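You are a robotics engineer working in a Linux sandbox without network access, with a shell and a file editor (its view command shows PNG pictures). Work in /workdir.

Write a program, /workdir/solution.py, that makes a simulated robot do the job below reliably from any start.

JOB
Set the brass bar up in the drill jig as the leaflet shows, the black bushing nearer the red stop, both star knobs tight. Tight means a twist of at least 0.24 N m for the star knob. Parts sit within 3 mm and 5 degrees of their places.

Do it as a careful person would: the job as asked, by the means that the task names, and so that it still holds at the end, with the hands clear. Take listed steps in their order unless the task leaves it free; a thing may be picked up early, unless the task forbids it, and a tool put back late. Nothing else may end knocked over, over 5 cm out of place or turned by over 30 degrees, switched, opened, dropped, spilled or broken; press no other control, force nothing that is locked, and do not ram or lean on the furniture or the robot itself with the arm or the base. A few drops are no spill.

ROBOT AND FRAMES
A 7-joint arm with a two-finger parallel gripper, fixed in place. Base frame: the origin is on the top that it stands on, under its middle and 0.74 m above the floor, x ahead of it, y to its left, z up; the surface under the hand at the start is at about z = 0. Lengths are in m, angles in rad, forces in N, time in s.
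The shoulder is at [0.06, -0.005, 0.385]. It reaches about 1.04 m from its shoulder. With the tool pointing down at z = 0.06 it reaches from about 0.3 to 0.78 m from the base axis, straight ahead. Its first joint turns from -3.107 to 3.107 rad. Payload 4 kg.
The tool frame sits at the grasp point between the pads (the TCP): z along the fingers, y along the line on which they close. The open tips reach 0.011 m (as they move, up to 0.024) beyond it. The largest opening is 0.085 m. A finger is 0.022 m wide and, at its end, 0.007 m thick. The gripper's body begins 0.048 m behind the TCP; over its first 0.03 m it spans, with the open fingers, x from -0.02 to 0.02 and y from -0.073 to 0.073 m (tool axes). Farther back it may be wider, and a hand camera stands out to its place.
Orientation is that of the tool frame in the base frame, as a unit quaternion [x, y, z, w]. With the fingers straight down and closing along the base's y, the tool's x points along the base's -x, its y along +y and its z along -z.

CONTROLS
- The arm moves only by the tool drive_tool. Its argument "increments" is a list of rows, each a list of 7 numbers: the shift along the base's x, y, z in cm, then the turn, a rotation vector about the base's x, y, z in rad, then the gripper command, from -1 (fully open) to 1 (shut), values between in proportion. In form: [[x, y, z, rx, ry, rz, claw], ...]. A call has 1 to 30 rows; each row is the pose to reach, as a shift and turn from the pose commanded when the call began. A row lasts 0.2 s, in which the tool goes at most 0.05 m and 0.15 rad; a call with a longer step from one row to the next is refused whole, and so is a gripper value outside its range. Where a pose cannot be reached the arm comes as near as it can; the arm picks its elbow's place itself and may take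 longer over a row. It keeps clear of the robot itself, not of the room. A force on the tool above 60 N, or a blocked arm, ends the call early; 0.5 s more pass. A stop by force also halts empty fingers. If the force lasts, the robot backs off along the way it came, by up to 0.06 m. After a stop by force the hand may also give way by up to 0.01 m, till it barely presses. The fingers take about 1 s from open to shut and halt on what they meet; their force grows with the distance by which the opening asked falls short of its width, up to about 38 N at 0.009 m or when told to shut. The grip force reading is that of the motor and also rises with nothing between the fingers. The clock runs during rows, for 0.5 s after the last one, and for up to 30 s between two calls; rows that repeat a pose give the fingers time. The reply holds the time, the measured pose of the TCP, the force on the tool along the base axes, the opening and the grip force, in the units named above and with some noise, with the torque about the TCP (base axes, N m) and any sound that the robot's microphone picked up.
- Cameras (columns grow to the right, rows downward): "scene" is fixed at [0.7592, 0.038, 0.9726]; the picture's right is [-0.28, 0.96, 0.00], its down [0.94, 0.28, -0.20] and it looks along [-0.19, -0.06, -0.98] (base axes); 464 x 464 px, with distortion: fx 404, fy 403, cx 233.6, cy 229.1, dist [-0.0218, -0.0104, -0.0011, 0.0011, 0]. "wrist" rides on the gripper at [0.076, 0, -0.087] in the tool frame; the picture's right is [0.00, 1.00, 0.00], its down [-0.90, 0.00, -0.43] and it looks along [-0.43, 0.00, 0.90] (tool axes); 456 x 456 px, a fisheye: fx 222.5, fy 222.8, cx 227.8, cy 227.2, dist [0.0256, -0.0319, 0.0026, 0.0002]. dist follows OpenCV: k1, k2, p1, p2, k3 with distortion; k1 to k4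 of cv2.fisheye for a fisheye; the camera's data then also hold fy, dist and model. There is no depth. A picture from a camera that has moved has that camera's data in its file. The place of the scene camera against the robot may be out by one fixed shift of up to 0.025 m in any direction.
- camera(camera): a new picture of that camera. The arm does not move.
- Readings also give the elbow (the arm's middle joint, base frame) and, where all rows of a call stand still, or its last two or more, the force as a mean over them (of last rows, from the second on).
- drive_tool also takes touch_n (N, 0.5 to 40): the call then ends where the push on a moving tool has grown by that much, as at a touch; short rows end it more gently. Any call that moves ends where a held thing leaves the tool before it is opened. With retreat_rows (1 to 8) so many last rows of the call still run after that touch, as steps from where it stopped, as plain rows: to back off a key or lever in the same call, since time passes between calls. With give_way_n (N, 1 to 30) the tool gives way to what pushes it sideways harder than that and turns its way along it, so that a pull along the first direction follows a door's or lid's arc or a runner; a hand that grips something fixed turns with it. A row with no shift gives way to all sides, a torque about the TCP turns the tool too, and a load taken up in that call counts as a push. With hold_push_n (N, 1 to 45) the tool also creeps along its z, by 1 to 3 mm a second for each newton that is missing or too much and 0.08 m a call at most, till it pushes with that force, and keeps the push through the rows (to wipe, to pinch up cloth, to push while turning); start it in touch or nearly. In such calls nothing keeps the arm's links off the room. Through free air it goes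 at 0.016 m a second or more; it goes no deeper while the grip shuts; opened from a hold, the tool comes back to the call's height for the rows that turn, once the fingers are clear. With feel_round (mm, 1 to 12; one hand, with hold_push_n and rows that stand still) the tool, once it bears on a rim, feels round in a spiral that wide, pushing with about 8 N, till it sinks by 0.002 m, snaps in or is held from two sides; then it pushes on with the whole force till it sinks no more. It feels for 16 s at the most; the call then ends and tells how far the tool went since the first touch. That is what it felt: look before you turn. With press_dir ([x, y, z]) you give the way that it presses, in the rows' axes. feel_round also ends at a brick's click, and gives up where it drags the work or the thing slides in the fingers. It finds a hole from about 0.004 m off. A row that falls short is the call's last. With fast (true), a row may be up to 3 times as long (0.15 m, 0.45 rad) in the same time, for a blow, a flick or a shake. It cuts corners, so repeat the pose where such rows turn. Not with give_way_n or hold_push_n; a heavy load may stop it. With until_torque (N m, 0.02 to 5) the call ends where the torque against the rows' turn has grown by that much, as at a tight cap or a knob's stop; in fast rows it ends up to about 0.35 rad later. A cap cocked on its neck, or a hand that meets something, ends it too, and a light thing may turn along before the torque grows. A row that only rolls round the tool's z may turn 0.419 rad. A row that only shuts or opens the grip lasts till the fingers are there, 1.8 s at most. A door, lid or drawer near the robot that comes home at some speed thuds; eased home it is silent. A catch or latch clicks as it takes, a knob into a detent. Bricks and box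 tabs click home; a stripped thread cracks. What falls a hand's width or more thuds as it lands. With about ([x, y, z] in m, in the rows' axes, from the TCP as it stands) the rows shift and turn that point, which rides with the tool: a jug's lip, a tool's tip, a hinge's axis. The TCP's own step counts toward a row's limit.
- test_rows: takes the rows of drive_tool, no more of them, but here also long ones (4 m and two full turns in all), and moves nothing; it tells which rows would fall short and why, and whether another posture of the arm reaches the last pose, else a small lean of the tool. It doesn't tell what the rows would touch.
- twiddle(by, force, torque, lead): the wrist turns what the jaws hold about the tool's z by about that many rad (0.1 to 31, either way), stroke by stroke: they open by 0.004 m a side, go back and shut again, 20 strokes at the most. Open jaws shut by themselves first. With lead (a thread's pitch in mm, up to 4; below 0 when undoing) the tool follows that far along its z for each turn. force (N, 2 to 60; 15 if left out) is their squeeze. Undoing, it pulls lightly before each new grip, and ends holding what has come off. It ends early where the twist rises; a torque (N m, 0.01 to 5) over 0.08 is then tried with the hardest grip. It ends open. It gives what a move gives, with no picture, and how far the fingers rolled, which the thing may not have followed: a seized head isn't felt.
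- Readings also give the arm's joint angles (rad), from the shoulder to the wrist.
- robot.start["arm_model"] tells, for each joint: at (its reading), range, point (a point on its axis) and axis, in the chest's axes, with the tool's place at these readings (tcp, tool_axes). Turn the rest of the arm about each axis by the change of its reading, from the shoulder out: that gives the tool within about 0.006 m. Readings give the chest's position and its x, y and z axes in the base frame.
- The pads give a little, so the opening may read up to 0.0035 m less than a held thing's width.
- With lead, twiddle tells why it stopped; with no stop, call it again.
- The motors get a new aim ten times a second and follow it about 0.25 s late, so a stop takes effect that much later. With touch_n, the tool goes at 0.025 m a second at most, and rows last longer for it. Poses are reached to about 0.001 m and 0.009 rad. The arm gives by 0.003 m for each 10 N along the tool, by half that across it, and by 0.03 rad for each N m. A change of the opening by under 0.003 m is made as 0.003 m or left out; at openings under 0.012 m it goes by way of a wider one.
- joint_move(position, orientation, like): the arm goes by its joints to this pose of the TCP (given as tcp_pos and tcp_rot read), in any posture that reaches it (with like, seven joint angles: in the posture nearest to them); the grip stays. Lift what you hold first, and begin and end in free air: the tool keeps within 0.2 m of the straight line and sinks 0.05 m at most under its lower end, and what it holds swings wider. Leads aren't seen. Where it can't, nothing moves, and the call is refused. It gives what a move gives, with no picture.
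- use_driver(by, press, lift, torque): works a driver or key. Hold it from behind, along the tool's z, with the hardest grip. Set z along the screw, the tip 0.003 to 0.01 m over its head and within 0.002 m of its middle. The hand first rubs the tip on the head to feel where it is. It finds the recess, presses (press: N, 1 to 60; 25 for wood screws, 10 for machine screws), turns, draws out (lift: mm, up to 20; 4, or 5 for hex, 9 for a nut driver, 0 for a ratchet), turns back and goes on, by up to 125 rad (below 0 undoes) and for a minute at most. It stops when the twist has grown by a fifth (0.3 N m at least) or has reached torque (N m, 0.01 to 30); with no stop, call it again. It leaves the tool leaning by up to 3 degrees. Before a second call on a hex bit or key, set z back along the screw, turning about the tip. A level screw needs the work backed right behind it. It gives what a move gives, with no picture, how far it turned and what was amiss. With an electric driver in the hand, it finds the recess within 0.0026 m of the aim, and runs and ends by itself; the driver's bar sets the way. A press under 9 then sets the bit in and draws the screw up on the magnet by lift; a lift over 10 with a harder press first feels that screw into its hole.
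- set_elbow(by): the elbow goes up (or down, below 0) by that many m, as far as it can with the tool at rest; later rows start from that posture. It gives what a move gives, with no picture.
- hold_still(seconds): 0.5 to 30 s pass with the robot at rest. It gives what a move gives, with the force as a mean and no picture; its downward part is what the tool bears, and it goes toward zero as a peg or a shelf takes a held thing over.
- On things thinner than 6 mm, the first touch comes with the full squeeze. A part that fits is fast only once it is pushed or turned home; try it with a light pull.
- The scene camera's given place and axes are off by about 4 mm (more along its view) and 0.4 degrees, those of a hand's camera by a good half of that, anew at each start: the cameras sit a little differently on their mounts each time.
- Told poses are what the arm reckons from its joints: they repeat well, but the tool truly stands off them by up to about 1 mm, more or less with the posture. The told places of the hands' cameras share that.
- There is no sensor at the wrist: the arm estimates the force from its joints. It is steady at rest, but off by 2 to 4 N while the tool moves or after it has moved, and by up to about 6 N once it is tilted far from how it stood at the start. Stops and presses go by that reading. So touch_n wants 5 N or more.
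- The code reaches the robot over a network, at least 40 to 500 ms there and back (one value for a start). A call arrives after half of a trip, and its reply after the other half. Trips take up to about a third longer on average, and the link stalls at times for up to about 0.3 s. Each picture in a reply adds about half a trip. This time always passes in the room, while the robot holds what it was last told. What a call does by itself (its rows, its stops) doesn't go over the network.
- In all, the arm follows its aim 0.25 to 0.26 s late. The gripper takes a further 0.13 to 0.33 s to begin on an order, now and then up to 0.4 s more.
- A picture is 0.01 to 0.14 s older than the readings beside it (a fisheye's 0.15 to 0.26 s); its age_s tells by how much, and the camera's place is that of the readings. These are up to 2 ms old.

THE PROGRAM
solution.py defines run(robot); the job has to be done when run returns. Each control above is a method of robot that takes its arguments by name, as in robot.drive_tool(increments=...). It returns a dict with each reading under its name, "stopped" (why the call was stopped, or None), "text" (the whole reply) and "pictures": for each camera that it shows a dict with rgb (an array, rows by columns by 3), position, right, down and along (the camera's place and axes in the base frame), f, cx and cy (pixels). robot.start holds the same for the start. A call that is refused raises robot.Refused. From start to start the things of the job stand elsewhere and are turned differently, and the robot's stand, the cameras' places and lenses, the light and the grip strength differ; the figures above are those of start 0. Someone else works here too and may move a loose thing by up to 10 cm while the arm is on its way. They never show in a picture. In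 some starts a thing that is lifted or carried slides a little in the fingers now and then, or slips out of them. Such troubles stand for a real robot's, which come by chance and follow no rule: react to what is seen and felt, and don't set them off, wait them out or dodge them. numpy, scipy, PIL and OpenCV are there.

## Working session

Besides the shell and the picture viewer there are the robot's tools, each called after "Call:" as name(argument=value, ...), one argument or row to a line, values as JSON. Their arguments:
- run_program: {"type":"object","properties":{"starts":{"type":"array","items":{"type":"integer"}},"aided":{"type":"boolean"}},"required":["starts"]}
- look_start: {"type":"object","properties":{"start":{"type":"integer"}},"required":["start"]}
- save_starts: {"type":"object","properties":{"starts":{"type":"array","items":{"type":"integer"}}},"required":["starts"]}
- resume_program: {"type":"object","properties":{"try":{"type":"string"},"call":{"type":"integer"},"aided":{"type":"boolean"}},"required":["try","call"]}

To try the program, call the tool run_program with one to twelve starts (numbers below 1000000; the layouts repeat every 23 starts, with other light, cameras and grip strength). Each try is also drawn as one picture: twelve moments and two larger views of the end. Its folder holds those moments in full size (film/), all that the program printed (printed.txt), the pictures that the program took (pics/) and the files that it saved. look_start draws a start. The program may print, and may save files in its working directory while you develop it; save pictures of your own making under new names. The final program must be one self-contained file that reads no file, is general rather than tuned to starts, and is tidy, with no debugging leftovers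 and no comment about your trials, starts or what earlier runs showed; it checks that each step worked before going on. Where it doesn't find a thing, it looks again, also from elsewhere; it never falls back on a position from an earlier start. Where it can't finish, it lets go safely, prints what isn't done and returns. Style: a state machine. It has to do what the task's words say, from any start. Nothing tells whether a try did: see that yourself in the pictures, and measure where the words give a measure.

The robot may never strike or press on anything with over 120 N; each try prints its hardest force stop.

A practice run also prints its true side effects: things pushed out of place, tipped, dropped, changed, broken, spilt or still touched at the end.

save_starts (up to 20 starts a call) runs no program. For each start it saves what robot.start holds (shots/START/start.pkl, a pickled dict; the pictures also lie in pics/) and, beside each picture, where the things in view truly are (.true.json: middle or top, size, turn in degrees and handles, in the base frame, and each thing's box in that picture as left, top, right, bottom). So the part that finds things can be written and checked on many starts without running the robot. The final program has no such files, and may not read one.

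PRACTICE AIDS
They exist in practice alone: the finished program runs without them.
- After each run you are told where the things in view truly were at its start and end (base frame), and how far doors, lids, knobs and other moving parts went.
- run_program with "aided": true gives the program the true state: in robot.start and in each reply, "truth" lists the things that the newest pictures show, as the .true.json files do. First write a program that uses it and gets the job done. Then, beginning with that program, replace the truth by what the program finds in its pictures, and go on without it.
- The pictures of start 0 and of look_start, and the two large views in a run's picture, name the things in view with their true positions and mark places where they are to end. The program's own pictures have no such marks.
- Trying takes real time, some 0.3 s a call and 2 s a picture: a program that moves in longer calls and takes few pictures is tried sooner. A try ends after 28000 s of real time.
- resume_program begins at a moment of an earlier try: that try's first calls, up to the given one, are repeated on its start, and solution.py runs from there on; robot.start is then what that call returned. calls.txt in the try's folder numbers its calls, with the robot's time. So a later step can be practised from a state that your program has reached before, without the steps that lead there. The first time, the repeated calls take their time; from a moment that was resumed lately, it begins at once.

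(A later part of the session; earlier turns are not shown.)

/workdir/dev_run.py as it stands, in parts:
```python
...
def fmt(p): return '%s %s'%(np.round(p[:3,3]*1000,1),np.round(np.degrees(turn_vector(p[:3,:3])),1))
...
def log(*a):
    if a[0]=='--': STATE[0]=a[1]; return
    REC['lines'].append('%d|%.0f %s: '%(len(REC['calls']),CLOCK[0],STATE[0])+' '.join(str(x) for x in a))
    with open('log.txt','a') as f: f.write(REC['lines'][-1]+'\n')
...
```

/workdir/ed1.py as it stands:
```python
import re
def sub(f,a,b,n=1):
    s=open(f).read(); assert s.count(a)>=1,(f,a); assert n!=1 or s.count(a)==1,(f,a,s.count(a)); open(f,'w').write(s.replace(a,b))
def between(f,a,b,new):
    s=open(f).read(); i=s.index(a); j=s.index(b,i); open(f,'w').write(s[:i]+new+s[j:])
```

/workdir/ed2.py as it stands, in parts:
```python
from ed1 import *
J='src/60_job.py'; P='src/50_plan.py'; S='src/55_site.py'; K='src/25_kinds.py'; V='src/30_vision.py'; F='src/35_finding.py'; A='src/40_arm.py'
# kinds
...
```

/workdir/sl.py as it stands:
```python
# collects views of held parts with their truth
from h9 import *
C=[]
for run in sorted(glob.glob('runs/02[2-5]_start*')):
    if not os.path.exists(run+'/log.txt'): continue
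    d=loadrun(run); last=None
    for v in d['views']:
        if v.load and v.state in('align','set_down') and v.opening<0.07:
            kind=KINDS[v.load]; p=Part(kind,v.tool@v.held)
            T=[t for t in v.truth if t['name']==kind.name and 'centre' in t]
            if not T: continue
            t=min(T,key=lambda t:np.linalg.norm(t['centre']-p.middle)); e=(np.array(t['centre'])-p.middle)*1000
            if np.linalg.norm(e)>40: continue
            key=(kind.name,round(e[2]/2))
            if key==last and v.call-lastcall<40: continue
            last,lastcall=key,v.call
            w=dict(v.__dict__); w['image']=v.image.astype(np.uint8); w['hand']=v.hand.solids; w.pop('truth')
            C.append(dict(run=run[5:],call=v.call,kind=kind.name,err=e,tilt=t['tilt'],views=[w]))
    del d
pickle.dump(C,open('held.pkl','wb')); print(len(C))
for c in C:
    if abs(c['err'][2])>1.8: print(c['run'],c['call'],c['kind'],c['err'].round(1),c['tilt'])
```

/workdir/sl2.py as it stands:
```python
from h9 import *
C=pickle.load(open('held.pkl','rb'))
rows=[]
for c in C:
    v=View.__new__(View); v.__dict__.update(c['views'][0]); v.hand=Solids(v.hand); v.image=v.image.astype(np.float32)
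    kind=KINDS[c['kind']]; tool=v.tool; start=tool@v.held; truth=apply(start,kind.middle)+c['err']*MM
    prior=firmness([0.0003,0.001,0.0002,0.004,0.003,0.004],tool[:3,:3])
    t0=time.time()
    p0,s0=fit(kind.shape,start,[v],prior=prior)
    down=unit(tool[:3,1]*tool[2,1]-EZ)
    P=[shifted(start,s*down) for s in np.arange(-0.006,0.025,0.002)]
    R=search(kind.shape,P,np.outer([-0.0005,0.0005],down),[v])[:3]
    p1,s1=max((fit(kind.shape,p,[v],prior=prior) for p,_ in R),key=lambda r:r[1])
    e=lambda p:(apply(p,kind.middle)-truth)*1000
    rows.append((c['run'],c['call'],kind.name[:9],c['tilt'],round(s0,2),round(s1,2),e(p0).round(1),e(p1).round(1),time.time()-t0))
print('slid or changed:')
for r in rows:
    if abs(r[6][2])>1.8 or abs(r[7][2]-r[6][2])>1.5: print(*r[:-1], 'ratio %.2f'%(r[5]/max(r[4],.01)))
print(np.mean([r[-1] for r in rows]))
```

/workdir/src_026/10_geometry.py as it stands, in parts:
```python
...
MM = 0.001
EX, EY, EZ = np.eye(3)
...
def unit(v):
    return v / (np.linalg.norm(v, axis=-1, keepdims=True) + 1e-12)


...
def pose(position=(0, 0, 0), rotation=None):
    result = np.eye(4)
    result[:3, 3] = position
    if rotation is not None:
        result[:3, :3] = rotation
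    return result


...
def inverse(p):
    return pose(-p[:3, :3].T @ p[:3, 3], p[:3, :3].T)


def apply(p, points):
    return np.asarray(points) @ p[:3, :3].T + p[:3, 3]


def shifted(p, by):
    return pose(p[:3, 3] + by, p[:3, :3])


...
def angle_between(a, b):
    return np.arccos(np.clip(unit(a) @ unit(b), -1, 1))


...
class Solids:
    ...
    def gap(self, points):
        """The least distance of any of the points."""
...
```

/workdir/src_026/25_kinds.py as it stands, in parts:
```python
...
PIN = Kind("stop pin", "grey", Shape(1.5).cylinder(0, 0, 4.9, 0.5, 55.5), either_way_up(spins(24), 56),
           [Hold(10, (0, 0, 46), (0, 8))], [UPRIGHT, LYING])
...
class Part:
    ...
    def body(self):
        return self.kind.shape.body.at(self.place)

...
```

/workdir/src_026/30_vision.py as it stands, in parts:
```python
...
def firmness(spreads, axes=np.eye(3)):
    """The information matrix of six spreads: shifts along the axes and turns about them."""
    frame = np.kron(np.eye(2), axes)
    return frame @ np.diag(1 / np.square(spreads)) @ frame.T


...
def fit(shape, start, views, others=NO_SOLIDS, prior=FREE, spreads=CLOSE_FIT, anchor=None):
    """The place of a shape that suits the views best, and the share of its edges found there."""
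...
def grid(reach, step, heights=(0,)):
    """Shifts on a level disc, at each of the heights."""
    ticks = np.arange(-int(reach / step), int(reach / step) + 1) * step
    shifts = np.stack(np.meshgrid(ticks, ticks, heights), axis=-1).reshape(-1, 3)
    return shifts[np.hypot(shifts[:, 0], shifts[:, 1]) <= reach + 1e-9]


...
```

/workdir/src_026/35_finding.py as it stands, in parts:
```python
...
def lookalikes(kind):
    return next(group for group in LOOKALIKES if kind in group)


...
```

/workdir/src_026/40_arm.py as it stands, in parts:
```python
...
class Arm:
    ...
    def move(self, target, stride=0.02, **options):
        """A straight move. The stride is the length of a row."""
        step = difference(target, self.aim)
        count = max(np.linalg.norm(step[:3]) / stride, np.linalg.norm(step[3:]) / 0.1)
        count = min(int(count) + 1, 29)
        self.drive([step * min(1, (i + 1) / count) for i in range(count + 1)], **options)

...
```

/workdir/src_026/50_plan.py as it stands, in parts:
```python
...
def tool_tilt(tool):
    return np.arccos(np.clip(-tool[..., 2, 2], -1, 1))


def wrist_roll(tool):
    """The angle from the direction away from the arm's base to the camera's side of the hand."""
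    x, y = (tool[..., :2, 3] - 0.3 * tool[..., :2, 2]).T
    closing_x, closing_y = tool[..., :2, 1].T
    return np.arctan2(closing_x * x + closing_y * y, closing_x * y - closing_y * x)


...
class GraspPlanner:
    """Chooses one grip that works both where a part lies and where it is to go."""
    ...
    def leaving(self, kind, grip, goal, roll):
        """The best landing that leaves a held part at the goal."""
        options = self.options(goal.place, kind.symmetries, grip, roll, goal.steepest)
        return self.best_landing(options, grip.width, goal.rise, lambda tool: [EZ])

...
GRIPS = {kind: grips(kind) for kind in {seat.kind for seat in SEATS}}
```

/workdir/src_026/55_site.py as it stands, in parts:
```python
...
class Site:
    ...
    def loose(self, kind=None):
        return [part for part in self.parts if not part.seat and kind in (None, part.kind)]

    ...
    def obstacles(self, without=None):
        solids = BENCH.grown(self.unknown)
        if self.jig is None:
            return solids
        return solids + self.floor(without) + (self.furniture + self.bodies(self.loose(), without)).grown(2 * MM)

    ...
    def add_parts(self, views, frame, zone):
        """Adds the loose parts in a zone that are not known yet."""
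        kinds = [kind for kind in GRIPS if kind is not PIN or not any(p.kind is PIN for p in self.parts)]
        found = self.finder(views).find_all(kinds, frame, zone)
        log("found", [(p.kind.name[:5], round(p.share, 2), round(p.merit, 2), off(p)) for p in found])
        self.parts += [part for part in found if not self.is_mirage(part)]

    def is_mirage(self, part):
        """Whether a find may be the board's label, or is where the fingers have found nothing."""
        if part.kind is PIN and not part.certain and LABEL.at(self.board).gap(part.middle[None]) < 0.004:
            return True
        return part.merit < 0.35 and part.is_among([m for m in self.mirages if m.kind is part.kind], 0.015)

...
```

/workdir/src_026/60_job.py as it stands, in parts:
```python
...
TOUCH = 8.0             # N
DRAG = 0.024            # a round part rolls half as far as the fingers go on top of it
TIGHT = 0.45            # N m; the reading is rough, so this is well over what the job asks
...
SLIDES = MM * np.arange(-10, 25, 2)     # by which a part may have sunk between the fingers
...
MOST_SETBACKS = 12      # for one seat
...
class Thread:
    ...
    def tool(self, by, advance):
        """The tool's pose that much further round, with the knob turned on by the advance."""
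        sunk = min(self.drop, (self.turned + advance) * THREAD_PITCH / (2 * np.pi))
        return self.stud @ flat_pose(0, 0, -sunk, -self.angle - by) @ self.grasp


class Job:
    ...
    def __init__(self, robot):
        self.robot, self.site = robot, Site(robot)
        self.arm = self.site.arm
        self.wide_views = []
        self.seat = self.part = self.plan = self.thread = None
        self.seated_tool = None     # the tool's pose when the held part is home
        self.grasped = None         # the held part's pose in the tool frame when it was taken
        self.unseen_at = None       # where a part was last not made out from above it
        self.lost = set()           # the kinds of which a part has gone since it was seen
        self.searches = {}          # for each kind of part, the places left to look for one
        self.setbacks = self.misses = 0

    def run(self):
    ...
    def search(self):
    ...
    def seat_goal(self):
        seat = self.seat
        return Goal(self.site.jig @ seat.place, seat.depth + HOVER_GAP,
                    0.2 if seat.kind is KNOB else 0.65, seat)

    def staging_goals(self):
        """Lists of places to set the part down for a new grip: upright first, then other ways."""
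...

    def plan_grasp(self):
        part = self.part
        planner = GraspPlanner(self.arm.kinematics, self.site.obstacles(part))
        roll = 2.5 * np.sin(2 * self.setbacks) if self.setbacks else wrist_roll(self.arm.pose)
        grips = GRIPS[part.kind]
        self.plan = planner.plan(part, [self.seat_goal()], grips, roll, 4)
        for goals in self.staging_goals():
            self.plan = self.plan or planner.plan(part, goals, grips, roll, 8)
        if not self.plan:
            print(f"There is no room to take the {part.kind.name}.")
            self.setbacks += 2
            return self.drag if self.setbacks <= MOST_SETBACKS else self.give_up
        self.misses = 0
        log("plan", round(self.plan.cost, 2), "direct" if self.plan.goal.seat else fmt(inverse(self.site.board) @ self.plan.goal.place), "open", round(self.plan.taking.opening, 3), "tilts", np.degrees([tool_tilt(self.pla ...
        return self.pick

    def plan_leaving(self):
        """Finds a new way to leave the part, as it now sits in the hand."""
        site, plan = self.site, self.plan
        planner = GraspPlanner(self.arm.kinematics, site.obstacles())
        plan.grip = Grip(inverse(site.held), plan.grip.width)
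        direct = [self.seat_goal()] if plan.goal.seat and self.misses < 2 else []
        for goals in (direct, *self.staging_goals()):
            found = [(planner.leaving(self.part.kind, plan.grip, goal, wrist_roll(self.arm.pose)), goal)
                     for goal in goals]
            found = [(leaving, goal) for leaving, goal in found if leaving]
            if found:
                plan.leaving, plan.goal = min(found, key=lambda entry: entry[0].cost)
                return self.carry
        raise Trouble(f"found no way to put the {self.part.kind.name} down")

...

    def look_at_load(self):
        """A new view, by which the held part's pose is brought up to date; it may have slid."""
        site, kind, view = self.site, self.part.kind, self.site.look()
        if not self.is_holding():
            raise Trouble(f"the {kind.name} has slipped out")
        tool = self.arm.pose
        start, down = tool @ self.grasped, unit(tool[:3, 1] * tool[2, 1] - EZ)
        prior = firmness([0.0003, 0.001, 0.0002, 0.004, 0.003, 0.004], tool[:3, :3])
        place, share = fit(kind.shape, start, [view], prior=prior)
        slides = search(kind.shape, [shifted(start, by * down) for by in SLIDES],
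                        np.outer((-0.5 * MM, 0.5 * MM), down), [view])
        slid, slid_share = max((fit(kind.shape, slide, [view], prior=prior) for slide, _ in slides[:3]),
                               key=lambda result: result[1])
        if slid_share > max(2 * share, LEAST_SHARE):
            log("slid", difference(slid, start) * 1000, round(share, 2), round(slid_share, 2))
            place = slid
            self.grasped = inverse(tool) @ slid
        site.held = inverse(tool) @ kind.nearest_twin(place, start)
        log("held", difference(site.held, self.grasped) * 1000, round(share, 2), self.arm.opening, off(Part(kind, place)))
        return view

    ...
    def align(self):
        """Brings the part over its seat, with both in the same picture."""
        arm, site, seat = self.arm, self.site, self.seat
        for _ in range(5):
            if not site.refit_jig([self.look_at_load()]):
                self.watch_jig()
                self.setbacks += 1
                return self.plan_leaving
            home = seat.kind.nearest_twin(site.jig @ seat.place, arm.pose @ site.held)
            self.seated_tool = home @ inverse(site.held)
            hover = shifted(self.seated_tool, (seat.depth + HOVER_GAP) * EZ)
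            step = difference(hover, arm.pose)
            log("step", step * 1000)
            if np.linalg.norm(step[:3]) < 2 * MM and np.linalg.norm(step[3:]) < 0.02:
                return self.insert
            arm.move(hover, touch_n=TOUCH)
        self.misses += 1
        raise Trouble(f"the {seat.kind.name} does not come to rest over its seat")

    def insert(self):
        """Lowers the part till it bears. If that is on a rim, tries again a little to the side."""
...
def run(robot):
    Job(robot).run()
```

```bash
cd /workdir && export OMP_NUM_THREADS=1 OPENBLAS_NUM_THREADS=1 && python - <<'E'
from ed1 import *
J='src/60_job.py'; S='src/55_site.py'
sub(S,'''        """Adds the loose parts in a zone that are not known yet."""
''','''        """Adds the loose parts in a zone that are not known yet; doubtful ones only if one is missed."""
''')
sub(S,'''        self.parts += [part for part in found if not self.is_mirage(part)]
''','''        for part in sorted(found, key=lambda part: -part.merit):
            if not self.is_mirage(part) and (part.is_real or any(map(self.lacks, lookalikes(part.kind)))):
                self.parts.append(part)
''')
between(J,'    def plan_grasp(self):','    def plan_leaving(self):','''    def find_plan(self, direct):
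        """A plan that brings the part to one of the direct goals or else to a free spot; or None."""
        part, grips = self.part, GRIPS[self.part.kind]
        planner = GraspPlanner(self.arm.kinematics, self.site.obstacles(part))
        roll = 2.5 * np.sin(2 * self.setbacks) if self.setbacks else wrist_roll(self.arm.pose)
        plan = planner.plan(part, direct, grips, roll, 4)
        for goals in self.staging_goals():
            plan = plan or planner.plan(part, goals, grips, roll, 8)
        if plan: log("plan", round(plan.cost, 2), "direct" if plan.goal.seat else fmt(inverse(self.site.board) @ plan.goal.place), "open", round(plan.taking.opening, 3), "tilts", np.degrees([tool_tilt(plan.taking.tool), tool_tilt(plan.leaving.tool)]), "grip", fmt(inverse(plan.grip.tool)))
        return plan

    def plan_grasp(self):
        self.plan, self.misses = self.find_plan([self.seat_goal()]), 0
        if self.plan:
            return self.pick
        print(f"There is no room to take the {self.part.kind.name}.")
        self.setbacks += 2
        return self.make_room if self.setbacks <= MOST_SETBACKS else self.give_up

    def make_room(self):
        """Sets a close neighbour of the part aside. Failing that, the part has to be dragged."""
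        site, part = self.site, self.part
        site.parts = [other for other in site.parts if other.is_real]
        skin = apply(part.place, part.kind.skin)
        for other in sorted(site.loose(), key=lambda other: other.body.gap(skin)):
            if other is not part and other.kind is not PIN and other.body.gap(skin) < FINGER_ROOM:
                self.part = other
                self.plan = self.find_plan([])
                if self.plan:
                    return self.pick
        self.part = part
        return self.survey if self.setbacks % 6 < 2 else self.drag

''')
sub(J,'''DRAG = 0.024 ''','''FINGER_ROOM = 0.04      # beside a part, that an open finger may need
DRAG = 0.024 ''')
between(J,'''        tool = self.arm.pose
        start, down =''','''        slid, slid_share = max(''','''        tool = self.arm.pose
        start = tool @ self.grasped
        prior = firmness([0.0003, 0.001, 0.0002, 0.004, 0.003, 0.004], tool[:3, :3])
        place, share = fit(kind.shape, start, [view], prior=prior)
        slides = search(kind.shape, [shifted(start, by) for by in self.possible_slides()],
                        grid(MM, MM)[:, [0, 2, 1]] @ tool[:3, :3].T, [view])
''')
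sub(J,'''    def look_at_load(self):
''','''    def possible_slides(self):
        """A part sinks between the pads in a direction that was down at some time on its way."""
        downs = [unit(-tool[2, :3] * (1, 0, 1)) for tool in (self.arm.pose, self.plan.taking.tool)]
        downs = unit(np.linspace(*downs, 1 + int(angle_between(*downs) / 0.1)))
        return [by * down for down in downs @ self.arm.pose[:3, :3].T for by in SLIDES]

    def look_at_load(self):
''')
sub(J,'''            arm.move(hover, touch_n=TOUCH)
        self.misses += 1
''','''            arm.move(hover, touch_n=TOUCH)
            if arm.stopped:
                break
        self.misses += 1
''')
E
sh mk.sh; sed -i "s/02\[2-5\]_start/02[2-6]_start/" sl.py; cat h9.py; for r in runs/02[2-6]_start*; do [ -f $r/log.txt ] && awk -v r=$r '/align: step/{n++; next} /align: (held|jig|slid)/{next} {if(n>2) print r, $1, n; n=0}' $r/log.txt; done
```

```text
2283 solution.py
from dv import *
import builtins
builtins.log=lambda *a:None; builtins.off=lambda p:''
def finder_for(v,views,near,sort=Finder):
    parts=[Part(KINDS[n],p,seat=s is not None) for n,p,s in v.parts]
    parts=[p for p in parts if np.linalg.norm(p.middle-near)>0.02]
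    floor=KIT_BOARD.body.at(v.board)+JIG.body.at(v.jig)+sum((p.body for p in parts if p.seat),NO_SOLIDS)
    screens=floor+sum((p.body for p in parts if not p.seat),NO_SOLIDS)+(Solids(v.furniture)+STAND).grown(6*MM)
    return sort(views,v.mat,floor,screens)
if __name__=='__main__':
  ims=[]
  for run,lo,hi,near in (('runs/022_start36',770,776,(218.5,-20.5,21)),('runs/022_start22',157,163,(252,-102,15)),('runs/022_start22',78,83,(-186,18,15)),('runs/022_start22',276,282,(45,0,45))):
    d=loadrun(run); V=[v for v in d['views'] if lo<=v.call<=hi][-2:]; v=V[0]; c=apply(v.board,np.array(near)*MM)
    kind=KNOB if near[0]>100 else VEE
    f=finder_for(v,V,c); p=f.identify([kind],c); print(fmt(inverse(v.board)@p.place),p.share,p.merit)
    for w in V:
        ims.append(draw(w,[(kind.shape,p.place,f.screens)],size=330,half=35)); ims.append(draw(w,[(Shape().line((0,0,0),(0,0,1)),pose(p.middle),NO_SOLIDS)] if 0 else [(kind.shape,p.place,f.screens)],size=330,half=35,gamma=0.5))
        u=w.project(w.outline(kind.shape,p.place,f.screens)[0]); m=(u.min(0)+u.max(0))/2; k=330/70
        M=np.array([[k,0,165-k*m[0]],[0,k,165-k*m[1]]]); im=cv2.warpAffine(w.image[:,:,::-1].copy(),M,(330,330),flags=cv2.INTER_CUBIC); ims[-1]=(255*(np.clip(im,0,255)/255)**0.6).astype(np.uint8)
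  sheet(ims,4,'o.png')
def cases():
    C=pickle.load(open('reg.pkl','rb'))
    for c in C:
        V=[]
        for e in c['views']:
            v=View.__new__(View); v.__dict__.update(e); v.hand=Solids(v.hand); V.append(v)
        c['views']=V
    return C
def live(c):
    V=[]
    for w in c['views']:
        v=View.__new__(View); v.__dict__.update(w.__dict__); v.image=w.image.astype(np.float32); V.append(v)
    return V
runs/022_start26 125|305 5
runs/022_start26 142|326 5
runs/022_start26 184|412 5
runs/022_start26 201|434 5
runs/022_start26 243|520 5
runs/022_start26 260|541 5
runs/022_start26 301|611 5
runs/022_start26 318|632 5
runs/025_start151 90|229 5
runs/025_start151 107|247 5
runs/025_start151 143|320 5
runs/025_start151 160|338 5
runs/025_start151 201|425 5
runs/025_start151 218|443 5
runs/025_start151 261|529 5
runs/025_start151 278|547 5
runs/025_start151 320|632 5
runs/026_start152 112|330 5
runs/026_start152 129|349 5
runs/026_start152 219|577 3
runs/026_start154 120|285 3
runs/026_start158 93|250 3
```

```bash
cd /workdir && export OMP_NUM_THREADS=1 OPENBLAS_NUM_THREADS=1 && python - <<'E'
from ed1 import *
J='src/60_job.py'
between(J,'    def make_room(self):','    def plan_leaving(self):','''    def make_room(self):
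        """Sets a close neighbour aside. Failing that, drags the part, or takes stock anew."""
        site, part = self.site, self.part
        if not all(other.is_real for other in site.parts):
            site.parts = [other for other in site.parts if other.is_real]
            return self.plan_grasp
        skin = apply(part.place, part.kind.skin)
        for other in sorted(site.loose(), key=lambda other: other.body.gap(skin)):
            if other is not part and other.kind is not PIN and other.body.gap(skin) < FINGER_ROOM:
                self.part = other
                self.plan = self.find_plan([])
                if self.plan:
                    return self.pick
        self.part, self.drags = part, self.drags + 1
        return self.drag if self.drags % 3 else self.survey

''')
sub(J,'self.setbacks = self.misses = 0','self.setbacks = self.misses = self.drags = 0')
E
sh mk.sh; python sl.py 2>&1 | tail -40; awk -F'|' '$1>=70 && $1<=92' runs/025_start151/log.txt | cut -c1-170 | head -30
```

```text
2285 solution.py
022_start22 245 vee block [-0.9 -0.4  2.4] 15
022_start33 195 stop pin [ 0.   1.2 10.6] 0
022_start35 284 bushing plate [ 0.3 -1.5  7.4] 11
022_start8 272 bushing plate [-0.6 -0.1 -4.9] 1
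022_start8 306 bushing plate [-1.   0.  -5.2] 0
022_start8 309 bushing plate [-1.4 -0.  -4.9] 0
023_start41 226 vee block [ 0.6 -0.8 -3.9] 0
024_start120 323 black drill bushing [ 0.1  0.1 -2.6] 0
024_start121 375 black drill bushing [-0.5 -0.1 -2.2] 1
025_start138 69 vee block [ 1.2 -0.  -3.5] 0
025_start138 318 gold drill bushing [-0.2 -0.4 -2.2] 0
025_start139 74 vee block [-0.5  0.5 -4.3] 0
025_start139 118 vee block [-0.9 -0.6 -2.6] 1
025_start142 108 vee block [ 0.5  0.1 -8.2] 5
025_start142 233 bushing plate [ 0.1 -0.5 -6.1] 0
025_start142 272 black drill bushing [ 0.6  0.3 -2.4] 0
025_start147 71 vee block [ 0.  -0.6 -4.4] 0
025_start149 75 vee block [-0.5 -0.3 -3.8] 0
025_start150 74 vee block [ 0.2  0.8 -4.8] 0
025_start150 144 vee block [-0.1  0.4 -8.2] 1
025_start150 287 vee block [-0.   1.2 -5.8] 0
025_start150 355 vee block [-0.2  0.5 -5.7] 0
025_start150 380 vee block [  2.   -0.  -15.5] 0
025_start150 445 vee block [  2.    1.2 -14.9] 0
025_start151 80 vee block [  0.2  -0.3 -21.9] 0
026_start152 99 vee block [-21.1   0.6   4.4] 0
026_start152 102 vee block [-21.3   0.7   5.1] 4
026_start152 111 vee block [-21.4   0.8   7.5] 13
026_start152 119 vee block [-21.3   1.6   9.9] 22
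026_start152 122 vee block [-21.6   1.6  11.8] 29
026_start152 128 vee block [-21.6   0.8  13.3] 34
026_start152 214 vee block [-0.9 -0.3 -3.4] 1
026_start152 378 gold drill bushing [-0.6 -0.2 -2.4] 0
026_start154 115 vee block [ -0.4  -0.8 -21. ] 0
026_start155 184 stop pin [ 0.5 -0.7 -2. ] 0
026_start155 296 bushing plate [-0.4  1.1 -1.9] 1
026_start157 239 black drill bushing [0.3 0.7 2. ] 1
026_start158 88 vee block [ -0.3   0.7 -15.5] 0
026_start160 191 stop pin [ 10.9 -11.3  -2.3] 171
026_start160 323 brass bar [-0.1  0.2 -2. ] 1
77|215 align: held [-0.7  0.3 -0.2 -0.2  0.9  0.9] 0.34 0.0441 T[ 0.7  0.6 -0.2]/0
77|215 align: jig [ 0.5 -0.6  0.   0.1 -0.   3.2] 0.41
77|215 align: step [  0.8  -0.8 -21.8   2.7   1.5   5.5]
80|218 align: held [ 0.1  0.1  0.  -0.2 -0.  -0.1] 0.11 0.0441 T[ 0.6  0.6 22. ]/0
80|218 align: jig [ 0.1  0.1  0.   0.  -0.  -0.4] 0.48
80|218 align: step [ 0.   0.4 -6.9  3.   0.5  4.2]
83|221 align: held [ 0.   0.1  0.  -0.1 -0.  -0.2] 0.1 0.0441 T[ 0.4  0.7 22.1]/0
83|221 align: jig [-0.  -0.   0.   0.   0.   0.7] 0.48
83|221 align: step [ 0.2  0.1 -7.   3.   0.6  4.8]
86|224 align: held [ 0.1  0.1  0.  -0.1 -0.1 -0.2] 0.11 0.0441 T[ 0.4  0.6 22.2]/0
86|224 align: jig [ 0.   0.1  0.   0.   0.  -0.4] 0.48
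86|224 align: step [ 0.2  0.3 -7.   3.   0.5  4.4]
89|227 align: held [ 0.1  0.1  0.  -0.1 -0.1 -0.1] 0.1 0.0441 T[ 0.4  0.5 22.2]/0
89|227 align: jig [-0.1 -0.1  0.   0.   0.1 -0.8] 0.47
89|227 align: step [ 0.2  0.4 -7.   3.   0.5  3.6]
90|229 align: TROUBLE the vee block does not come to rest over its seat
```

```bash
cd /workdir && export OMP_NUM_THREADS=1 OPENBLAS_NUM_THREADS=1 && python - <<'E'
from ed1 import *
sub('sl.py',"        if v.load and v.state in","        if v.state=='pick': take=v.tool\n        if v.load and v.state in")
sub('sl.py',"dict(run=run[5:],","dict(take=take,run=run[5:],")
between('sl2.py',"    down=unit(","    p1,s1","""    downs = [unit(-t[2, :3] * (1, 0, 1)) for t in (tool, c['take'])]
    downs = unit(np.linspace(*downs, 1 + int(angle_between(*downs) / 0.1)))
    P=[shifted(start,by * down) for down in downs @ tool[:3, :3].T for by in SLIDES]
    R=search(kind.shape,P,grid(MM, MM)[:, [0, 2, 1]] @ tool[:3, :3].T,[v])[:3]
""")
sub('sl2.py',"if abs(r[6][2])>1.8 or abs(r[7][2]-r[6][2])>1.5:","if np.linalg.norm(r[6])>2.6 or np.linalg.norm(r[7]-r[6])>1.5:")
sub('sl2.py',"'ratio %.2f'%(r[5]/max(r[4],.01))","'ratio %.2f'%(r[5]/max(r[4],.01)), 'TAKEN' if r[5]>max(2*r[4],.15) else ''")
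E
python sl.py | head -1; python sl2.py
```

```text
308
slid or changed:
022_start22 245 vee block 15 0.15 0.17 [ 0.3  0.9 -2.4] [1.4 1.6 5.2] ratio 1.13 
022_start26 112 vee block 0 0.41 0.35 [-0.2 -0.1  0.1] [-0.4 -1.3 -1.6] ratio 0.85 
022_start33 195 stop pin 0 0.22 0.27 [ -0.7  -1.2 -10.6] [-0.7 -0.9 -1.5] ratio 1.23 
022_start33 336 black dri 0 0.22 0.32 [ 0.2  0.  -0.9] [-0.3  0.5 -2.7] ratio 1.45 
022_start33 374 gold dril 0 0.25 0.36 [ 2.   0.5 -1.1] [ 1.7  0.5 -9.1] ratio 1.44 
022_start33 377 gold dril 1 0.24 0.36 [ 1.7  0.2 -0.6] [ 1.4  0.3 -8.6] ratio 1.50 
022_start33 722 star knob 1 0.33 0.36 [-0.  -0.6  1.1] [-0.7  0.3 -0.8] ratio 1.09 
022_start35 185 brass bar 90 0.36 0.35 [0.1 0.5 0.5] [0.1 0.6 2.5] ratio 0.97 
022_start35 284 bushing p 11 0.09 0.22 [-0.3  1.4 -7.4] [-0.4  1.4 -2.4] ratio 2.44 TAKEN
022_start36 219 vee block 0 0.13 0.3 [-0.6  0.4 -0.6] [-0.1  0.5  2.3] ratio 2.31 TAKEN
022_start36 416 stop pin 1 0.27 0.34 [-0.7 -0.9  1. ] [-0.7 -0.8 -1. ] ratio 1.26 
022_start36 519 black dri 1 0.23 0.24 [-0.4 -0.7 -1. ] [-0.8  0.5 -2.9] ratio 1.04 
022_start36 568 gold dril 0 0.28 0.34 [-0.  -0.7  0. ] [ 1.  -0.7 -2.1] ratio 1.21 
022_start36 621 star knob 0 0.24 0.27 [-0.1 -1.2 -0.2] [-0.9 -0.3 -2.1] ratio 1.13 
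022_start8 204 stop pin 0 0.23 0.27 [0.  0.5 1. ] [-0.1  0.5 -2. ] ratio 1.17 
022_start8 272 bushing p 1 0.12 0.49 [1.3 0.7 4.9] [ 0.2 -0.4 -0.2] ratio 4.08 TAKEN
022_start8 306 bushing p 0 0.13 0.45 [1.2 0.1 5.2] [-0.1 -1.   0.1] ratio 3.46 TAKEN
022_start8 309 bushing p 0 0.13 0.46 [1.4 0.  4.9] [-0.3 -0.4 -0.7] ratio 3.54 TAKEN
022_start8 407 black dri 0 0.35 0.35 [ 0.7 -0.2  0. ] [-0.3  0.5 -1.8] ratio 1.00 
022_start8 441 gold dril 0 0.32 0.34 [ 1.  -0.4 -0.7] [ 0.1 -1.1 -2.7] ratio 1.06 
022_start8 475 star knob 0 0.33 0.34 [ 1.  -0.7 -0.1] [-0.1 -0.4 -2. ] ratio 1.03 
023_start26 433 black dri 180 0.36 0.39 [-0.2 -0.5 -0.1] [-1.4 -0.9 -2. ] ratio 1.08 
023_start26 701 black dri 180 0.17 0.34 [0.1 0.4 1.5] [-1.5 -0.1 -2.3] ratio 2.00 
023_start35 236 brass bar 90 0.34 0.35 [0.2 0.1 0.6] [0.3 0.3 2.6] ratio 1.03 
023_start35 316 black dri 0 0.22 0.3 [ 0.5  0.3 -0.2] [ 0.2  1.5 -2.1] ratio 1.36 
023_start35 422 star knob 0 0.21 0.32 [ 0.6 -0.9  0.1] [ 0.   0.1 -1.8] ratio 1.52 
023_start35 668 star knob 1 0.21 0.28 [-0.1  0.7  0.2] [-0.9  1.3 -1.5] ratio 1.33 
023_start41 226 vee block 0 0.11 0.39 [-0.7  0.7  3.9] [-0.6  0.2 -0.1] ratio 3.55 TAKEN
023_start41 303 brass bar 4 0.23 0.29 [-1.1 -0.6  0.2] [-1.1 -0.2  3.2] ratio 1.26 
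023_start41 567 gold dril 0 0.26 0.31 [-0.3 -0.4  0.6] [ 3.2 -2.5  0.7] ratio 1.19 
024_start117 167 stop pin 1 0.28 0.28 [ 0.3 -0.2  0.2] [ 0.9 -0.9  4.2] ratio 1.00 
024_start117 202 brass bar 17 0.39 0.42 [-0.8 -0.3  0.6] [-0.7 -0.4 -1.3] ratio 1.08 
024_start117 337 star knob 0 0.22 0.35 [-0.   0.   0.2] [ 0.5  3.1 -9.3] ratio 1.59 
024_start117 559 star knob 0 0.19 0.23 [ 1.1 -0.8 -0.5] [ 1.2 -0.6  1.5] ratio 1.21 
024_start120 220 stop pin 1 0.2 0.24 [0.6 0.4 1.1] [4.1 3.6 1.6] ratio 1.20 
024_start120 256 brass bar 1 0.25 0.24 [-0.5 -0.8  0. ] [-1.1 -1.4 -1.7] ratio 0.96 
024_start120 323 black dri 0 0.18 0.33 [ 0.3 -0.1  2.5] [-1.1  0.3 -1.4] ratio 1.83 
024_start121 180 brass bar 0 0.27 0.29 [-0.2 -0.1 -0.9] [-1.1 -0.2 -2.9] ratio 1.07 
024_start121 349 black dri 110 0.12 0.14 [-0.  -0.8 -0.8] [ 0.4 -0.6  1.1] ratio 1.17 
024_start121 375 black dri 1 0.2 0.33 [0.4 0.1 2.2] [-0.2  1.1 -4.1] ratio 1.65 
024_start121 423 gold dril 0 0.24 0.29 [-0.1  0.3 -1. ] [-1.2  0.2 -2.9] ratio 1.21 
024_start121 456 star knob 0 0.19 0.33 [-0.7 -0.   0.6] [-1.5  0.8 -3.6] ratio 1.74 
024_start121 838 star knob 2 0.16 0.19 [-0.5  0.7 -0.7] [-0.4  0.3 -3.7] ratio 1.19 
024_start121 841 star knob 2 0.23 0.23 [-0.1  1.2 -1.1] [-0.9  1.9 -5.3] ratio 1.00 
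024_start122 148 stop pin 0 0.31 0.32 [-1.  -0.6 -0.3] [-1.   0.7 -2.2] ratio 1.03 
024_start122 247 black dri 0 0.3 0.32 [-0.6 -0.  -0.3] [-0.8  0.7 -2.1] ratio 1.07 
024_start122 329 star knob 0 0.28 0.36 [-0.8 -0.   0.7] [-1.6  0.8 -1.2] ratio 1.29 
024_start122 457 star knob 0 0.28 0.3 [-1.1 -0.7  0.9] [-1.7  0.2 -1.1] ratio 1.07 
024_start125 209 stop pin 0 0.19 0.29 [ 0.1 -0.1  0.3] [ 0.1  1.1 -3.7] ratio 1.53 
024_start125 342 gold dril 0 0.2 0.29 [ 0.3 -0.1 -0.2] [ 1.2 -0.5 -4.5] ratio 1.45 
024_start125 374 star knob 0 0.29 0.4 [ 0.4 -0.8  0.1] [-0.3  0.1 -1.9] ratio 1.38 
024_start125 502 star knob 0 0.38 0.39 [0.4 0.1 0.4] [ 0.8 -0.8  2.5] ratio 1.03 
025_start138 69 vee block 0 0.11 0.47 [-1.1 -0.   3.4] [-0.7 -0.5 -0.5] ratio 4.27 TAKEN
025_start138 147 stop pin 0 0.27 0.31 [-0.9 -0.1  1.1] [-0.8 -0.2 -0.9] ratio 1.15 
025_start138 286 black dri 0 0.33 0.36 [-0.5 -0.1  0.1] [-1.6  0.6 -1.8] ratio 1.09 
025_start138 318 gold dril 0 0.23 0.34 [0.1 0.6 2.2] [-0.5 -0.5 -1.8] ratio 1.48 
025_start138 479 star knob 0 0.18 0.2 [-0.2  0.1  0.3] [-1.2  0.5 -1.7] ratio 1.11 
025_start139 74 vee block 0 0.1 0.45 [ 0.3 -0.3  4.3] [ 0.6 -0.2  0.2] ratio 4.50 TAKEN
025_start139 118 vee block 1 0.2 0.35 [0.6 0.8 2.6] [ 0.3 -0.6 -1.1] ratio 1.75 
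025_start139 216 stop pin 0 0.25 0.31 [ 1.1 -0.3 -0.1] [ 0.4  0.3 -2.1] ratio 1.24 
025_start139 219 stop pin 0 0.25 0.3 [ 0.5 -0.4  1.5] [ 0.5 -0.3 -0.5] ratio 1.20 
025_start139 314 black dri 0 0.38 0.45 [ 0.4 -0.5 -0.4] [-0.7  0.2 -2.3] ratio 1.18 
025_start139 347 gold dril 0 0.17 0.26 [ 0.6 -0.2 -0.8] [0.5 0.1 1.1] ratio 1.53 
025_start141 177 brass bar 1 0.36 0.43 [ 0.6  0.5 -0.1] [0.6 0.6 1.8] ratio 1.19 
025_start141 305 star knob 0 0.24 0.3 [-0.1 -0.3  0.3] [-0.8 -1.1 -1.6] ratio 1.25 
025_start141 440 star knob 0 0.3 0.3 [ 0.3 -0.3 -0.1] [-0.6 -0.9 -2. ] ratio 1.00 
025_start142 108 vee block 5 0.09 0.28 [-0.2  0.2  8.3] [-1.   0.5 -1.1] ratio 3.11 TAKEN
025_start142 167 stop pin 0 0.29 0.43 [-1.7 -1.1  0. ] [-1.6 -1.  -2. ] ratio 1.48 
025_start142 233 bushing p 0 0.04 0.59 [-0.1  0.4  6.1] [-0.7  0.8  0. ] ratio 14.75 TAKEN
025_start142 272 black dri 0 0.14 0.37 [-0.3 -0.2  2.3] [-1.6 -0.3 -1.6] ratio 2.64 TAKEN
025_start142 312 gold dril 0 0.31 0.3 [-0.5 -0.  -0.6] [-1.4  0.9 -2.4] ratio 0.97 
025_start142 471 star knob 90 0.21 0.22 [-0.7  0.1  0.9] [-1.5 -0.6 -1.3] ratio 1.05 
025_start142 496 star knob 1 0.24 0.29 [-0.6 -0.2  1.2] [ 1.7 -2.  -7.4] ratio 1.21 
025_start146 174 brass bar 2 0.4 0.35 [-0.2 -0.8 -0.2] [ 0.1 -1.2 -4.2] ratio 0.87 
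025_start146 302 star knob 0 0.35 0.41 [-0.4 -0.4  0.5] [-1.6 -0.1 -1.4] ratio 1.17 
025_start147 71 vee block 0 0.11 0.35 [-0.4  1.   4.4] [-0.3  0.7  0.4] ratio 3.18 TAKEN
025_start147 154 stop pin 0 0.18 0.27 [-0.5  1.1  0.7] [-0.5  1.  -1.3] ratio 1.50 
025_start147 254 black dri 0 0.24 0.26 [-0.5 -0.1 -0.1] [-1.5  0.3 -2.1] ratio 1.08 
025_start147 287 gold dril 2 0.25 0.26 [-0.5  0.5  0.2] [-1.3 -0.2 -1.8] ratio 1.04 
025_start149 75 vee block 0 0.09 0.32 [0.2 0.6 3.8] [0.2 0.7 0.9] ratio 3.56 TAKEN
025_start149 241 brass bar 108 0.48 0.35 [-0.4  0.4  0.2] [-0.4  0.3 -1.8] ratio 0.73 
025_start149 337 gold dril 0 0.38 0.35 [ 0.4 -0.1 -0.4] [1.3 0.7 3.7] ratio 0.92 
025_start150 74 vee block 0 0.1 0.44 [-0.1 -0.4  4.8] [-0.3 -1.1  0.8] ratio 4.40 TAKEN
025_start150 144 vee block 1 0.05 0.23 [ 0.1 -0.7  8.2] [-0.  -0.1  1.2] ratio 4.60 TAKEN
025_start150 253 vee block 0 0.16 0.34 [-2.5  0.3  0. ] [-1.2  0.6 -1.1] ratio 2.12 TAKEN
025_start150 287 vee block 0 0.09 0.35 [-0.  -0.9  5.8] [-0.  -1.   0.8] ratio 3.89 TAKEN
025_start150 355 vee block 0 0.09 0.42 [ 0.1 -0.4  5.7] [-0.7 -0.6 -0.2] ratio 4.67 TAKEN
025_start150 380 vee block 0 0.06 0.36 [-2.   0.4 15.5] [-1.1 -0.1 -0.5] ratio 6.00 TAKEN
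025_start150 445 vee block 0 0.05 0.37 [-1.9 -0.9 14.9] [-1.4 -1.2 -1. ] ratio 7.40 TAKEN
025_start150 914 star knob 1 0.24 0.31 [-1.3  0.  -0.9] [-0.4 -4.5 -8.7] ratio 1.29 
025_start150 1070 star knob 0 0.26 0.26 [-0.2 -0.2 -0.8] [-1.   0.5 -2.8] ratio 1.00 
025_start151 80 vee block 0 0.11 0.52 [-0.2  0.6 21.9] [0.8 0.5 0.3] ratio 4.73 TAKEN
026_start152 99 vee block 0 0.12 0.16 [21.  -1.1 -4.3] [-4.1 -0.4 -3.6] ratio 1.33 
026_start152 102 vee block 4 0.07 0.12 [21.2 -1.4 -5. ] [-3.8 -0.2 -4.5] ratio 1.71 
026_start152 111 vee block 13 0.04 0.1 [21.4 -1.4 -7.4] [13.5 -0.5 -8.1] ratio 2.50 
026_start152 119 vee block 22 0.04 0.12 [21.3 -1.8 -9.8] [  1.8  -1.4 -16.4] ratio 3.00 
026_start152 122 vee block 29 0.04 0.11 [ 21.6  -1.7 -11.7] [26.2 -1.7 -2.8] ratio 2.75 
026_start152 128 vee block 34 0.06 0.12 [ 21.5  -1.  -13.2] [23.3 -0.9 -5.1] ratio 2.00 
026_start152 214 vee block 1 0.11 0.3 [1.2 0.5 3.3] [0.6 0.2 0.4] ratio 2.73 TAKEN
026_start152 378 gold dril 0 0.23 0.32 [0.9 0.4 2.3] [-0.5  0.2 -1.6] ratio 1.39 
026_start152 417 star knob 0 0.22 0.35 [ 0.6 -0.7  0.7] [-0.   0.3 -1.2] ratio 1.59 
026_start153 238 black dri 0 0.32 0.35 [-0.4  0.7  0.1] [-1.2  1.3 -2.1] ratio 1.09 
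026_start153 270 gold dril 0 0.31 0.32 [-0.2 -0.2 -0.3] [-1.2 -0.9 -2.2] ratio 1.03 
026_start153 301 star knob 0 0.3 0.34 [-0.5  0.2  0.6] [-1.6 -0.1 -1.3] ratio 1.13 
026_start154 115 vee block 0 0.06 0.27 [ 0.4  0.9 21. ] [0.5 0.9 1. ] ratio 4.50 TAKEN
026_start154 184 brass bar 0 0.37 0.34 [ 0.3  0.6 -0.1] [ 0.5  0.1 -4.2] ratio 0.92 
026_start154 312 black dri 0 0.28 0.35 [ 0.8 -0.4 -0.3] [ 3.4 -0.2 -6.3] ratio 1.25 
026_start155 181 stop pin 0 0.12 0.22 [-0.3  0.9  0.8] [-0.2  1.1 -2.2] ratio 1.83 
026_start155 184 stop pin 0 0.2 0.24 [-0.3  0.7  2. ] [-0.6  1.  -2.9] ratio 1.20 
026_start155 366 gold dril 1 0.24 0.29 [0.1 0.4 1.2] [-0.9 -0.2 -0.7] ratio 1.21 
026_start155 532 star knob 0 0.29 0.25 [1.4 0.1 0.3] [ 2.4 -0.1  2.3] ratio 0.86 
026_start157 142 stop pin 1 0.32 0.3 [-1.4 -1.  -0.4] [-1.4  0.3 -2.3] ratio 0.94 
026_start157 242 black dri 1 0.31 0.31 [-1.7  0.2 -0.9] [-1.9  1.5 -2.8] ratio 1.00 
026_start157 272 gold dril 0 0.21 0.33 [ 0.1  0.2 -0.7] [ 1.2  0.2 -7.1] ratio 1.57 
026_start157 304 star knob 0 0.25 0.34 [ 0.2 -1.1  0.6] [-0.8 -0.2 -1.3] ratio 1.36 
026_start158 88 vee block 0 0.05 0.32 [ 0.2 -0.8 15.5] [ 0.7 -0.8  0.4] ratio 6.40 TAKEN
026_start158 302 black dri 0 0.32 0.35 [-0.4  0.2 -0.6] [-1.7 -0.1 -2.4] ratio 1.09 
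026_start158 334 gold dril 0 0.34 0.24 [-0.8  0.3 -1.2] [-1.7  1.  -3.1] ratio 0.71 
026_start159 174 brass bar 8 0.21 0.23 [ 0.9  1.2 -1.6] [ 1.5  2.  -3.5] ratio 1.10 
026_start159 325 gold dril 0 0.29 0.26 [-0.5 -0.2 -0.6] [-1.4 -1.  -2.5] ratio 0.90 
026_start159 356 star knob 0 0.3 0.36 [-0.1 -0.   0.4] [-1.2  0.5 -1.5] ratio 1.20 
026_start160 191 stop pin 171 0.14 0.14 [-10.9  11.2   2.3] [-10.1  11.  -10.5] ratio 1.00 
026_start160 229 stop pin 179 0.32 0.34 [ 0.8 -0.2  0.2] [-4.6 -1.6 -1.8] ratio 1.06 
026_start160 290 stop pin 180 0.33 0.37 [ 0.8 -0.4  0.2] [-0.1  0.5 -1.8] ratio 1.12 
026_start160 591 star knob 1 0.17 0.27 [ 1.2 -1.2  1.1] [ 1.2  1.4 -0.4] ratio 1.59 
026_start174 146 stop pin 0 0.2 0.23 [-0.1  2.1 -0.1] [-0.4  2.1 -3.1] ratio 1.15 
026_start174 243 black dri 0 0.26 0.32 [-0.1 -0.1 -0.5] [-0.4  1.1 -2.4] ratio 1.23 
026_start174 277 gold dril 0 0.24 0.3 [0.5 0.  0.8] [ 0.6 -0.1 -1.2] ratio 1.25 
026_start174 309 star knob 0 0.2 0.32 [ 0.6 -0.5  0.7] [-0.5  0.3 -1.2] ratio 1.60 
0.25860416811782044
```

```bash
cd /workdir && export OMP_NUM_THREADS=1 OPENBLAS_NUM_THREADS=1 && python - <<'E'
from ed1 import *
J='src/60_job.py'
between(J,'    def possible_slides(self):','    def look_at_load(self):','')
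between(J,'''        start = tool @ self.grasped
''','''        slid, slid_share = max(''','''        start, down = tool @ self.grasped, unit(tool[:3, 1] * tool[2, 1] - EZ)
        prior = firmness([0.0003, 0.001, 0.0002, 0.004, 0.003, 0.004], tool[:3, :3])
        place, share = fit(kind.shape, start, [view], prior=prior)
        slides = search(kind.shape, [shifted(start, by * down) for by in SLIDES],
                        np.outer((-0.5 * MM, 0.5 * MM), down), [view])
''')
E
sh mk.sh; diff -r src src_026; cat dev_drop.py
```

```text
2279 solution.py
diff -r src/55_site.py src_026/55_site.py
128c128
<         """Adds the loose parts in a zone that are not known yet; doubtful ones only if one is missed."""
---
>         """Adds the loose parts in a zone that are not known yet."""
132,134c132
<         for part in sorted(found, key=lambda part: -part.merit):
<             if not self.is_mirage(part) and (part.is_real or any(map(self.lacks, lookalikes(part.kind)))):
<                 self.parts.append(part)
---
>         self.parts += [part for part in found if not self.is_mirage(part)]
diff -r src/60_job.py src_026/60_job.py
7d6
< FINGER_ROOM = 0.04      # beside a part, that an open finger may need
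53c52
<         self.setbacks = self.misses = self.drags = 0
---
>         self.setbacks = self.misses = 0
311,313c310,311
<     def find_plan(self, direct):
<         """A plan that brings the part to one of the direct goals or else to a free spot; or None."""
<         part, grips = self.part, GRIPS[self.part.kind]
---
>     def plan_grasp(self):
>         part = self.part
316c314,315
<         plan = planner.plan(part, direct, grips, roll, 4)
---
>         grips = GRIPS[part.kind]
>         self.plan = planner.plan(part, [self.seat_goal()], grips, roll, 4)
318,344c317,324
<             plan = plan or planner.plan(part, goals, grips, roll, 8)
<         if plan: log("plan", round(plan.cost, 2), "direct" if plan.goal.seat else fmt(inverse(self.site.board) @ plan.goal.place), "open", round(plan.taking.opening, 3), "tilts", np.degrees([tool_tilt(plan.taking.tool), tool_tilt(plan.leaving.tool)]), "grip", fmt(inverse(plan.grip.tool)))
<         return plan
< 
<     def plan_grasp(self):
<         self.plan, self.misses = self.find_plan([self.seat_goal()]), 0
<         if self.plan:
<             return self.pick
<         print(f"There is no room to take the {self.part.kind.name}.")
<         self.setbacks += 2
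<         return self.make_room if self.setbacks <= MOST_SETBACKS else self.give_up
< 
<     def make_room(self):
<         """Sets a close neighbour aside. Failing that, drags the part, or takes stock anew."""
<         site, part = self.site, self.part
<         if not all(other.is_real for other in site.parts):
<             site.parts = [other for other in site.parts if other.is_real]
<             return self.plan_grasp
<         skin = apply(part.place, part.kind.skin)
<         for other in sorted(site.loose(), key=lambda other: other.body.gap(skin)):
<             if other is not part and other.kind is not PIN and other.body.gap(skin) < FINGER_ROOM:
<                 self.part = other
<                 self.plan = self.find_plan([])
<                 if self.plan:
<                     return self.pick
<         self.part, self.drags = part, self.drags + 1
<         return self.drag if self.drags % 3 else self.survey
---
>             self.plan = self.plan or planner.plan(part, goals, grips, roll, 8)
>         if not self.plan:
>             print(f"There is no room to take the {part.kind.name}.")
>             self.setbacks += 2
>             return self.drag if self.setbacks <= MOST_SETBACKS else self.give_up
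>         self.misses = 0
>         log("plan", round(self.plan.cost, 2), "direct" if self.plan.goal.seat else fmt(inverse(self.site.board) @ self.plan.goal.place), "open", round(self.plan.taking.opening, 3), "tilts", np.degrees([tool_tilt(self.plan.taking.tool), tool_tilt(self.plan.leaving.tool)]), "grip", fmt(inverse(self.plan.grip.tool)))
>         return self.pick
508,509d487
<             if arm.stopped:
<                 break

RNG=np.random.default_rng(int(time.time())); DROP=0.3; MISS=0.25
_carry=Job.carry; _insert=Job.insert
def carry(self):
    arm,site=self.arm,self.site
    if self.setbacks<3 and RNG.random()<(0.7 if self.part.kind is PIN and not self.setbacks else DROP):
        leaving=self.plan.leaving; room=site.room(); j=room.posture(shifted(leaving.hover,0.022*EZ),0,leaving.joints)
        way=j is not None and room.route(arm.joints,j)
        if way:
            pts=[arm.joints]+way; L=np.cumsum([0]+[np.abs(b-a)[:6].max() for a,b in zip(pts,pts[1:])]); s=min(1,RNG.uniform(0.1,1.25))*L[-1]*0.999
            for i in range(1,len(pts)):
                if L[i]<s: arm.swing(pts[i])
                else: arm.swing(pts[i-1]+(pts[i]-pts[i-1])*(s-L[i-1])/(L[i]-L[i-1])); break
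            log('INJECT drop at',apply(inverse(site.jig),apply(arm.pose@site.held,self.part.kind.middle))*1000)
            arm.set_opening(self.plan.grip.width+0.006); arm.set_opening(0)
            raise Trouble('injected drop of the '+self.part.kind.name)
    return _carry(self)
def insert(self):
    if RNG.random()<MISS:
        a=RNG.uniform(0,6.28); e=np.array([np.cos(a),np.sin(a),0])*RNG.uniform(1.5,2.8)*MM; log('INJECT miss',e*1000); self.seated_tool=shifted(self.seated_tool,e)
    return _insert(self)
Job.carry=carry; Job.insert=insert
```

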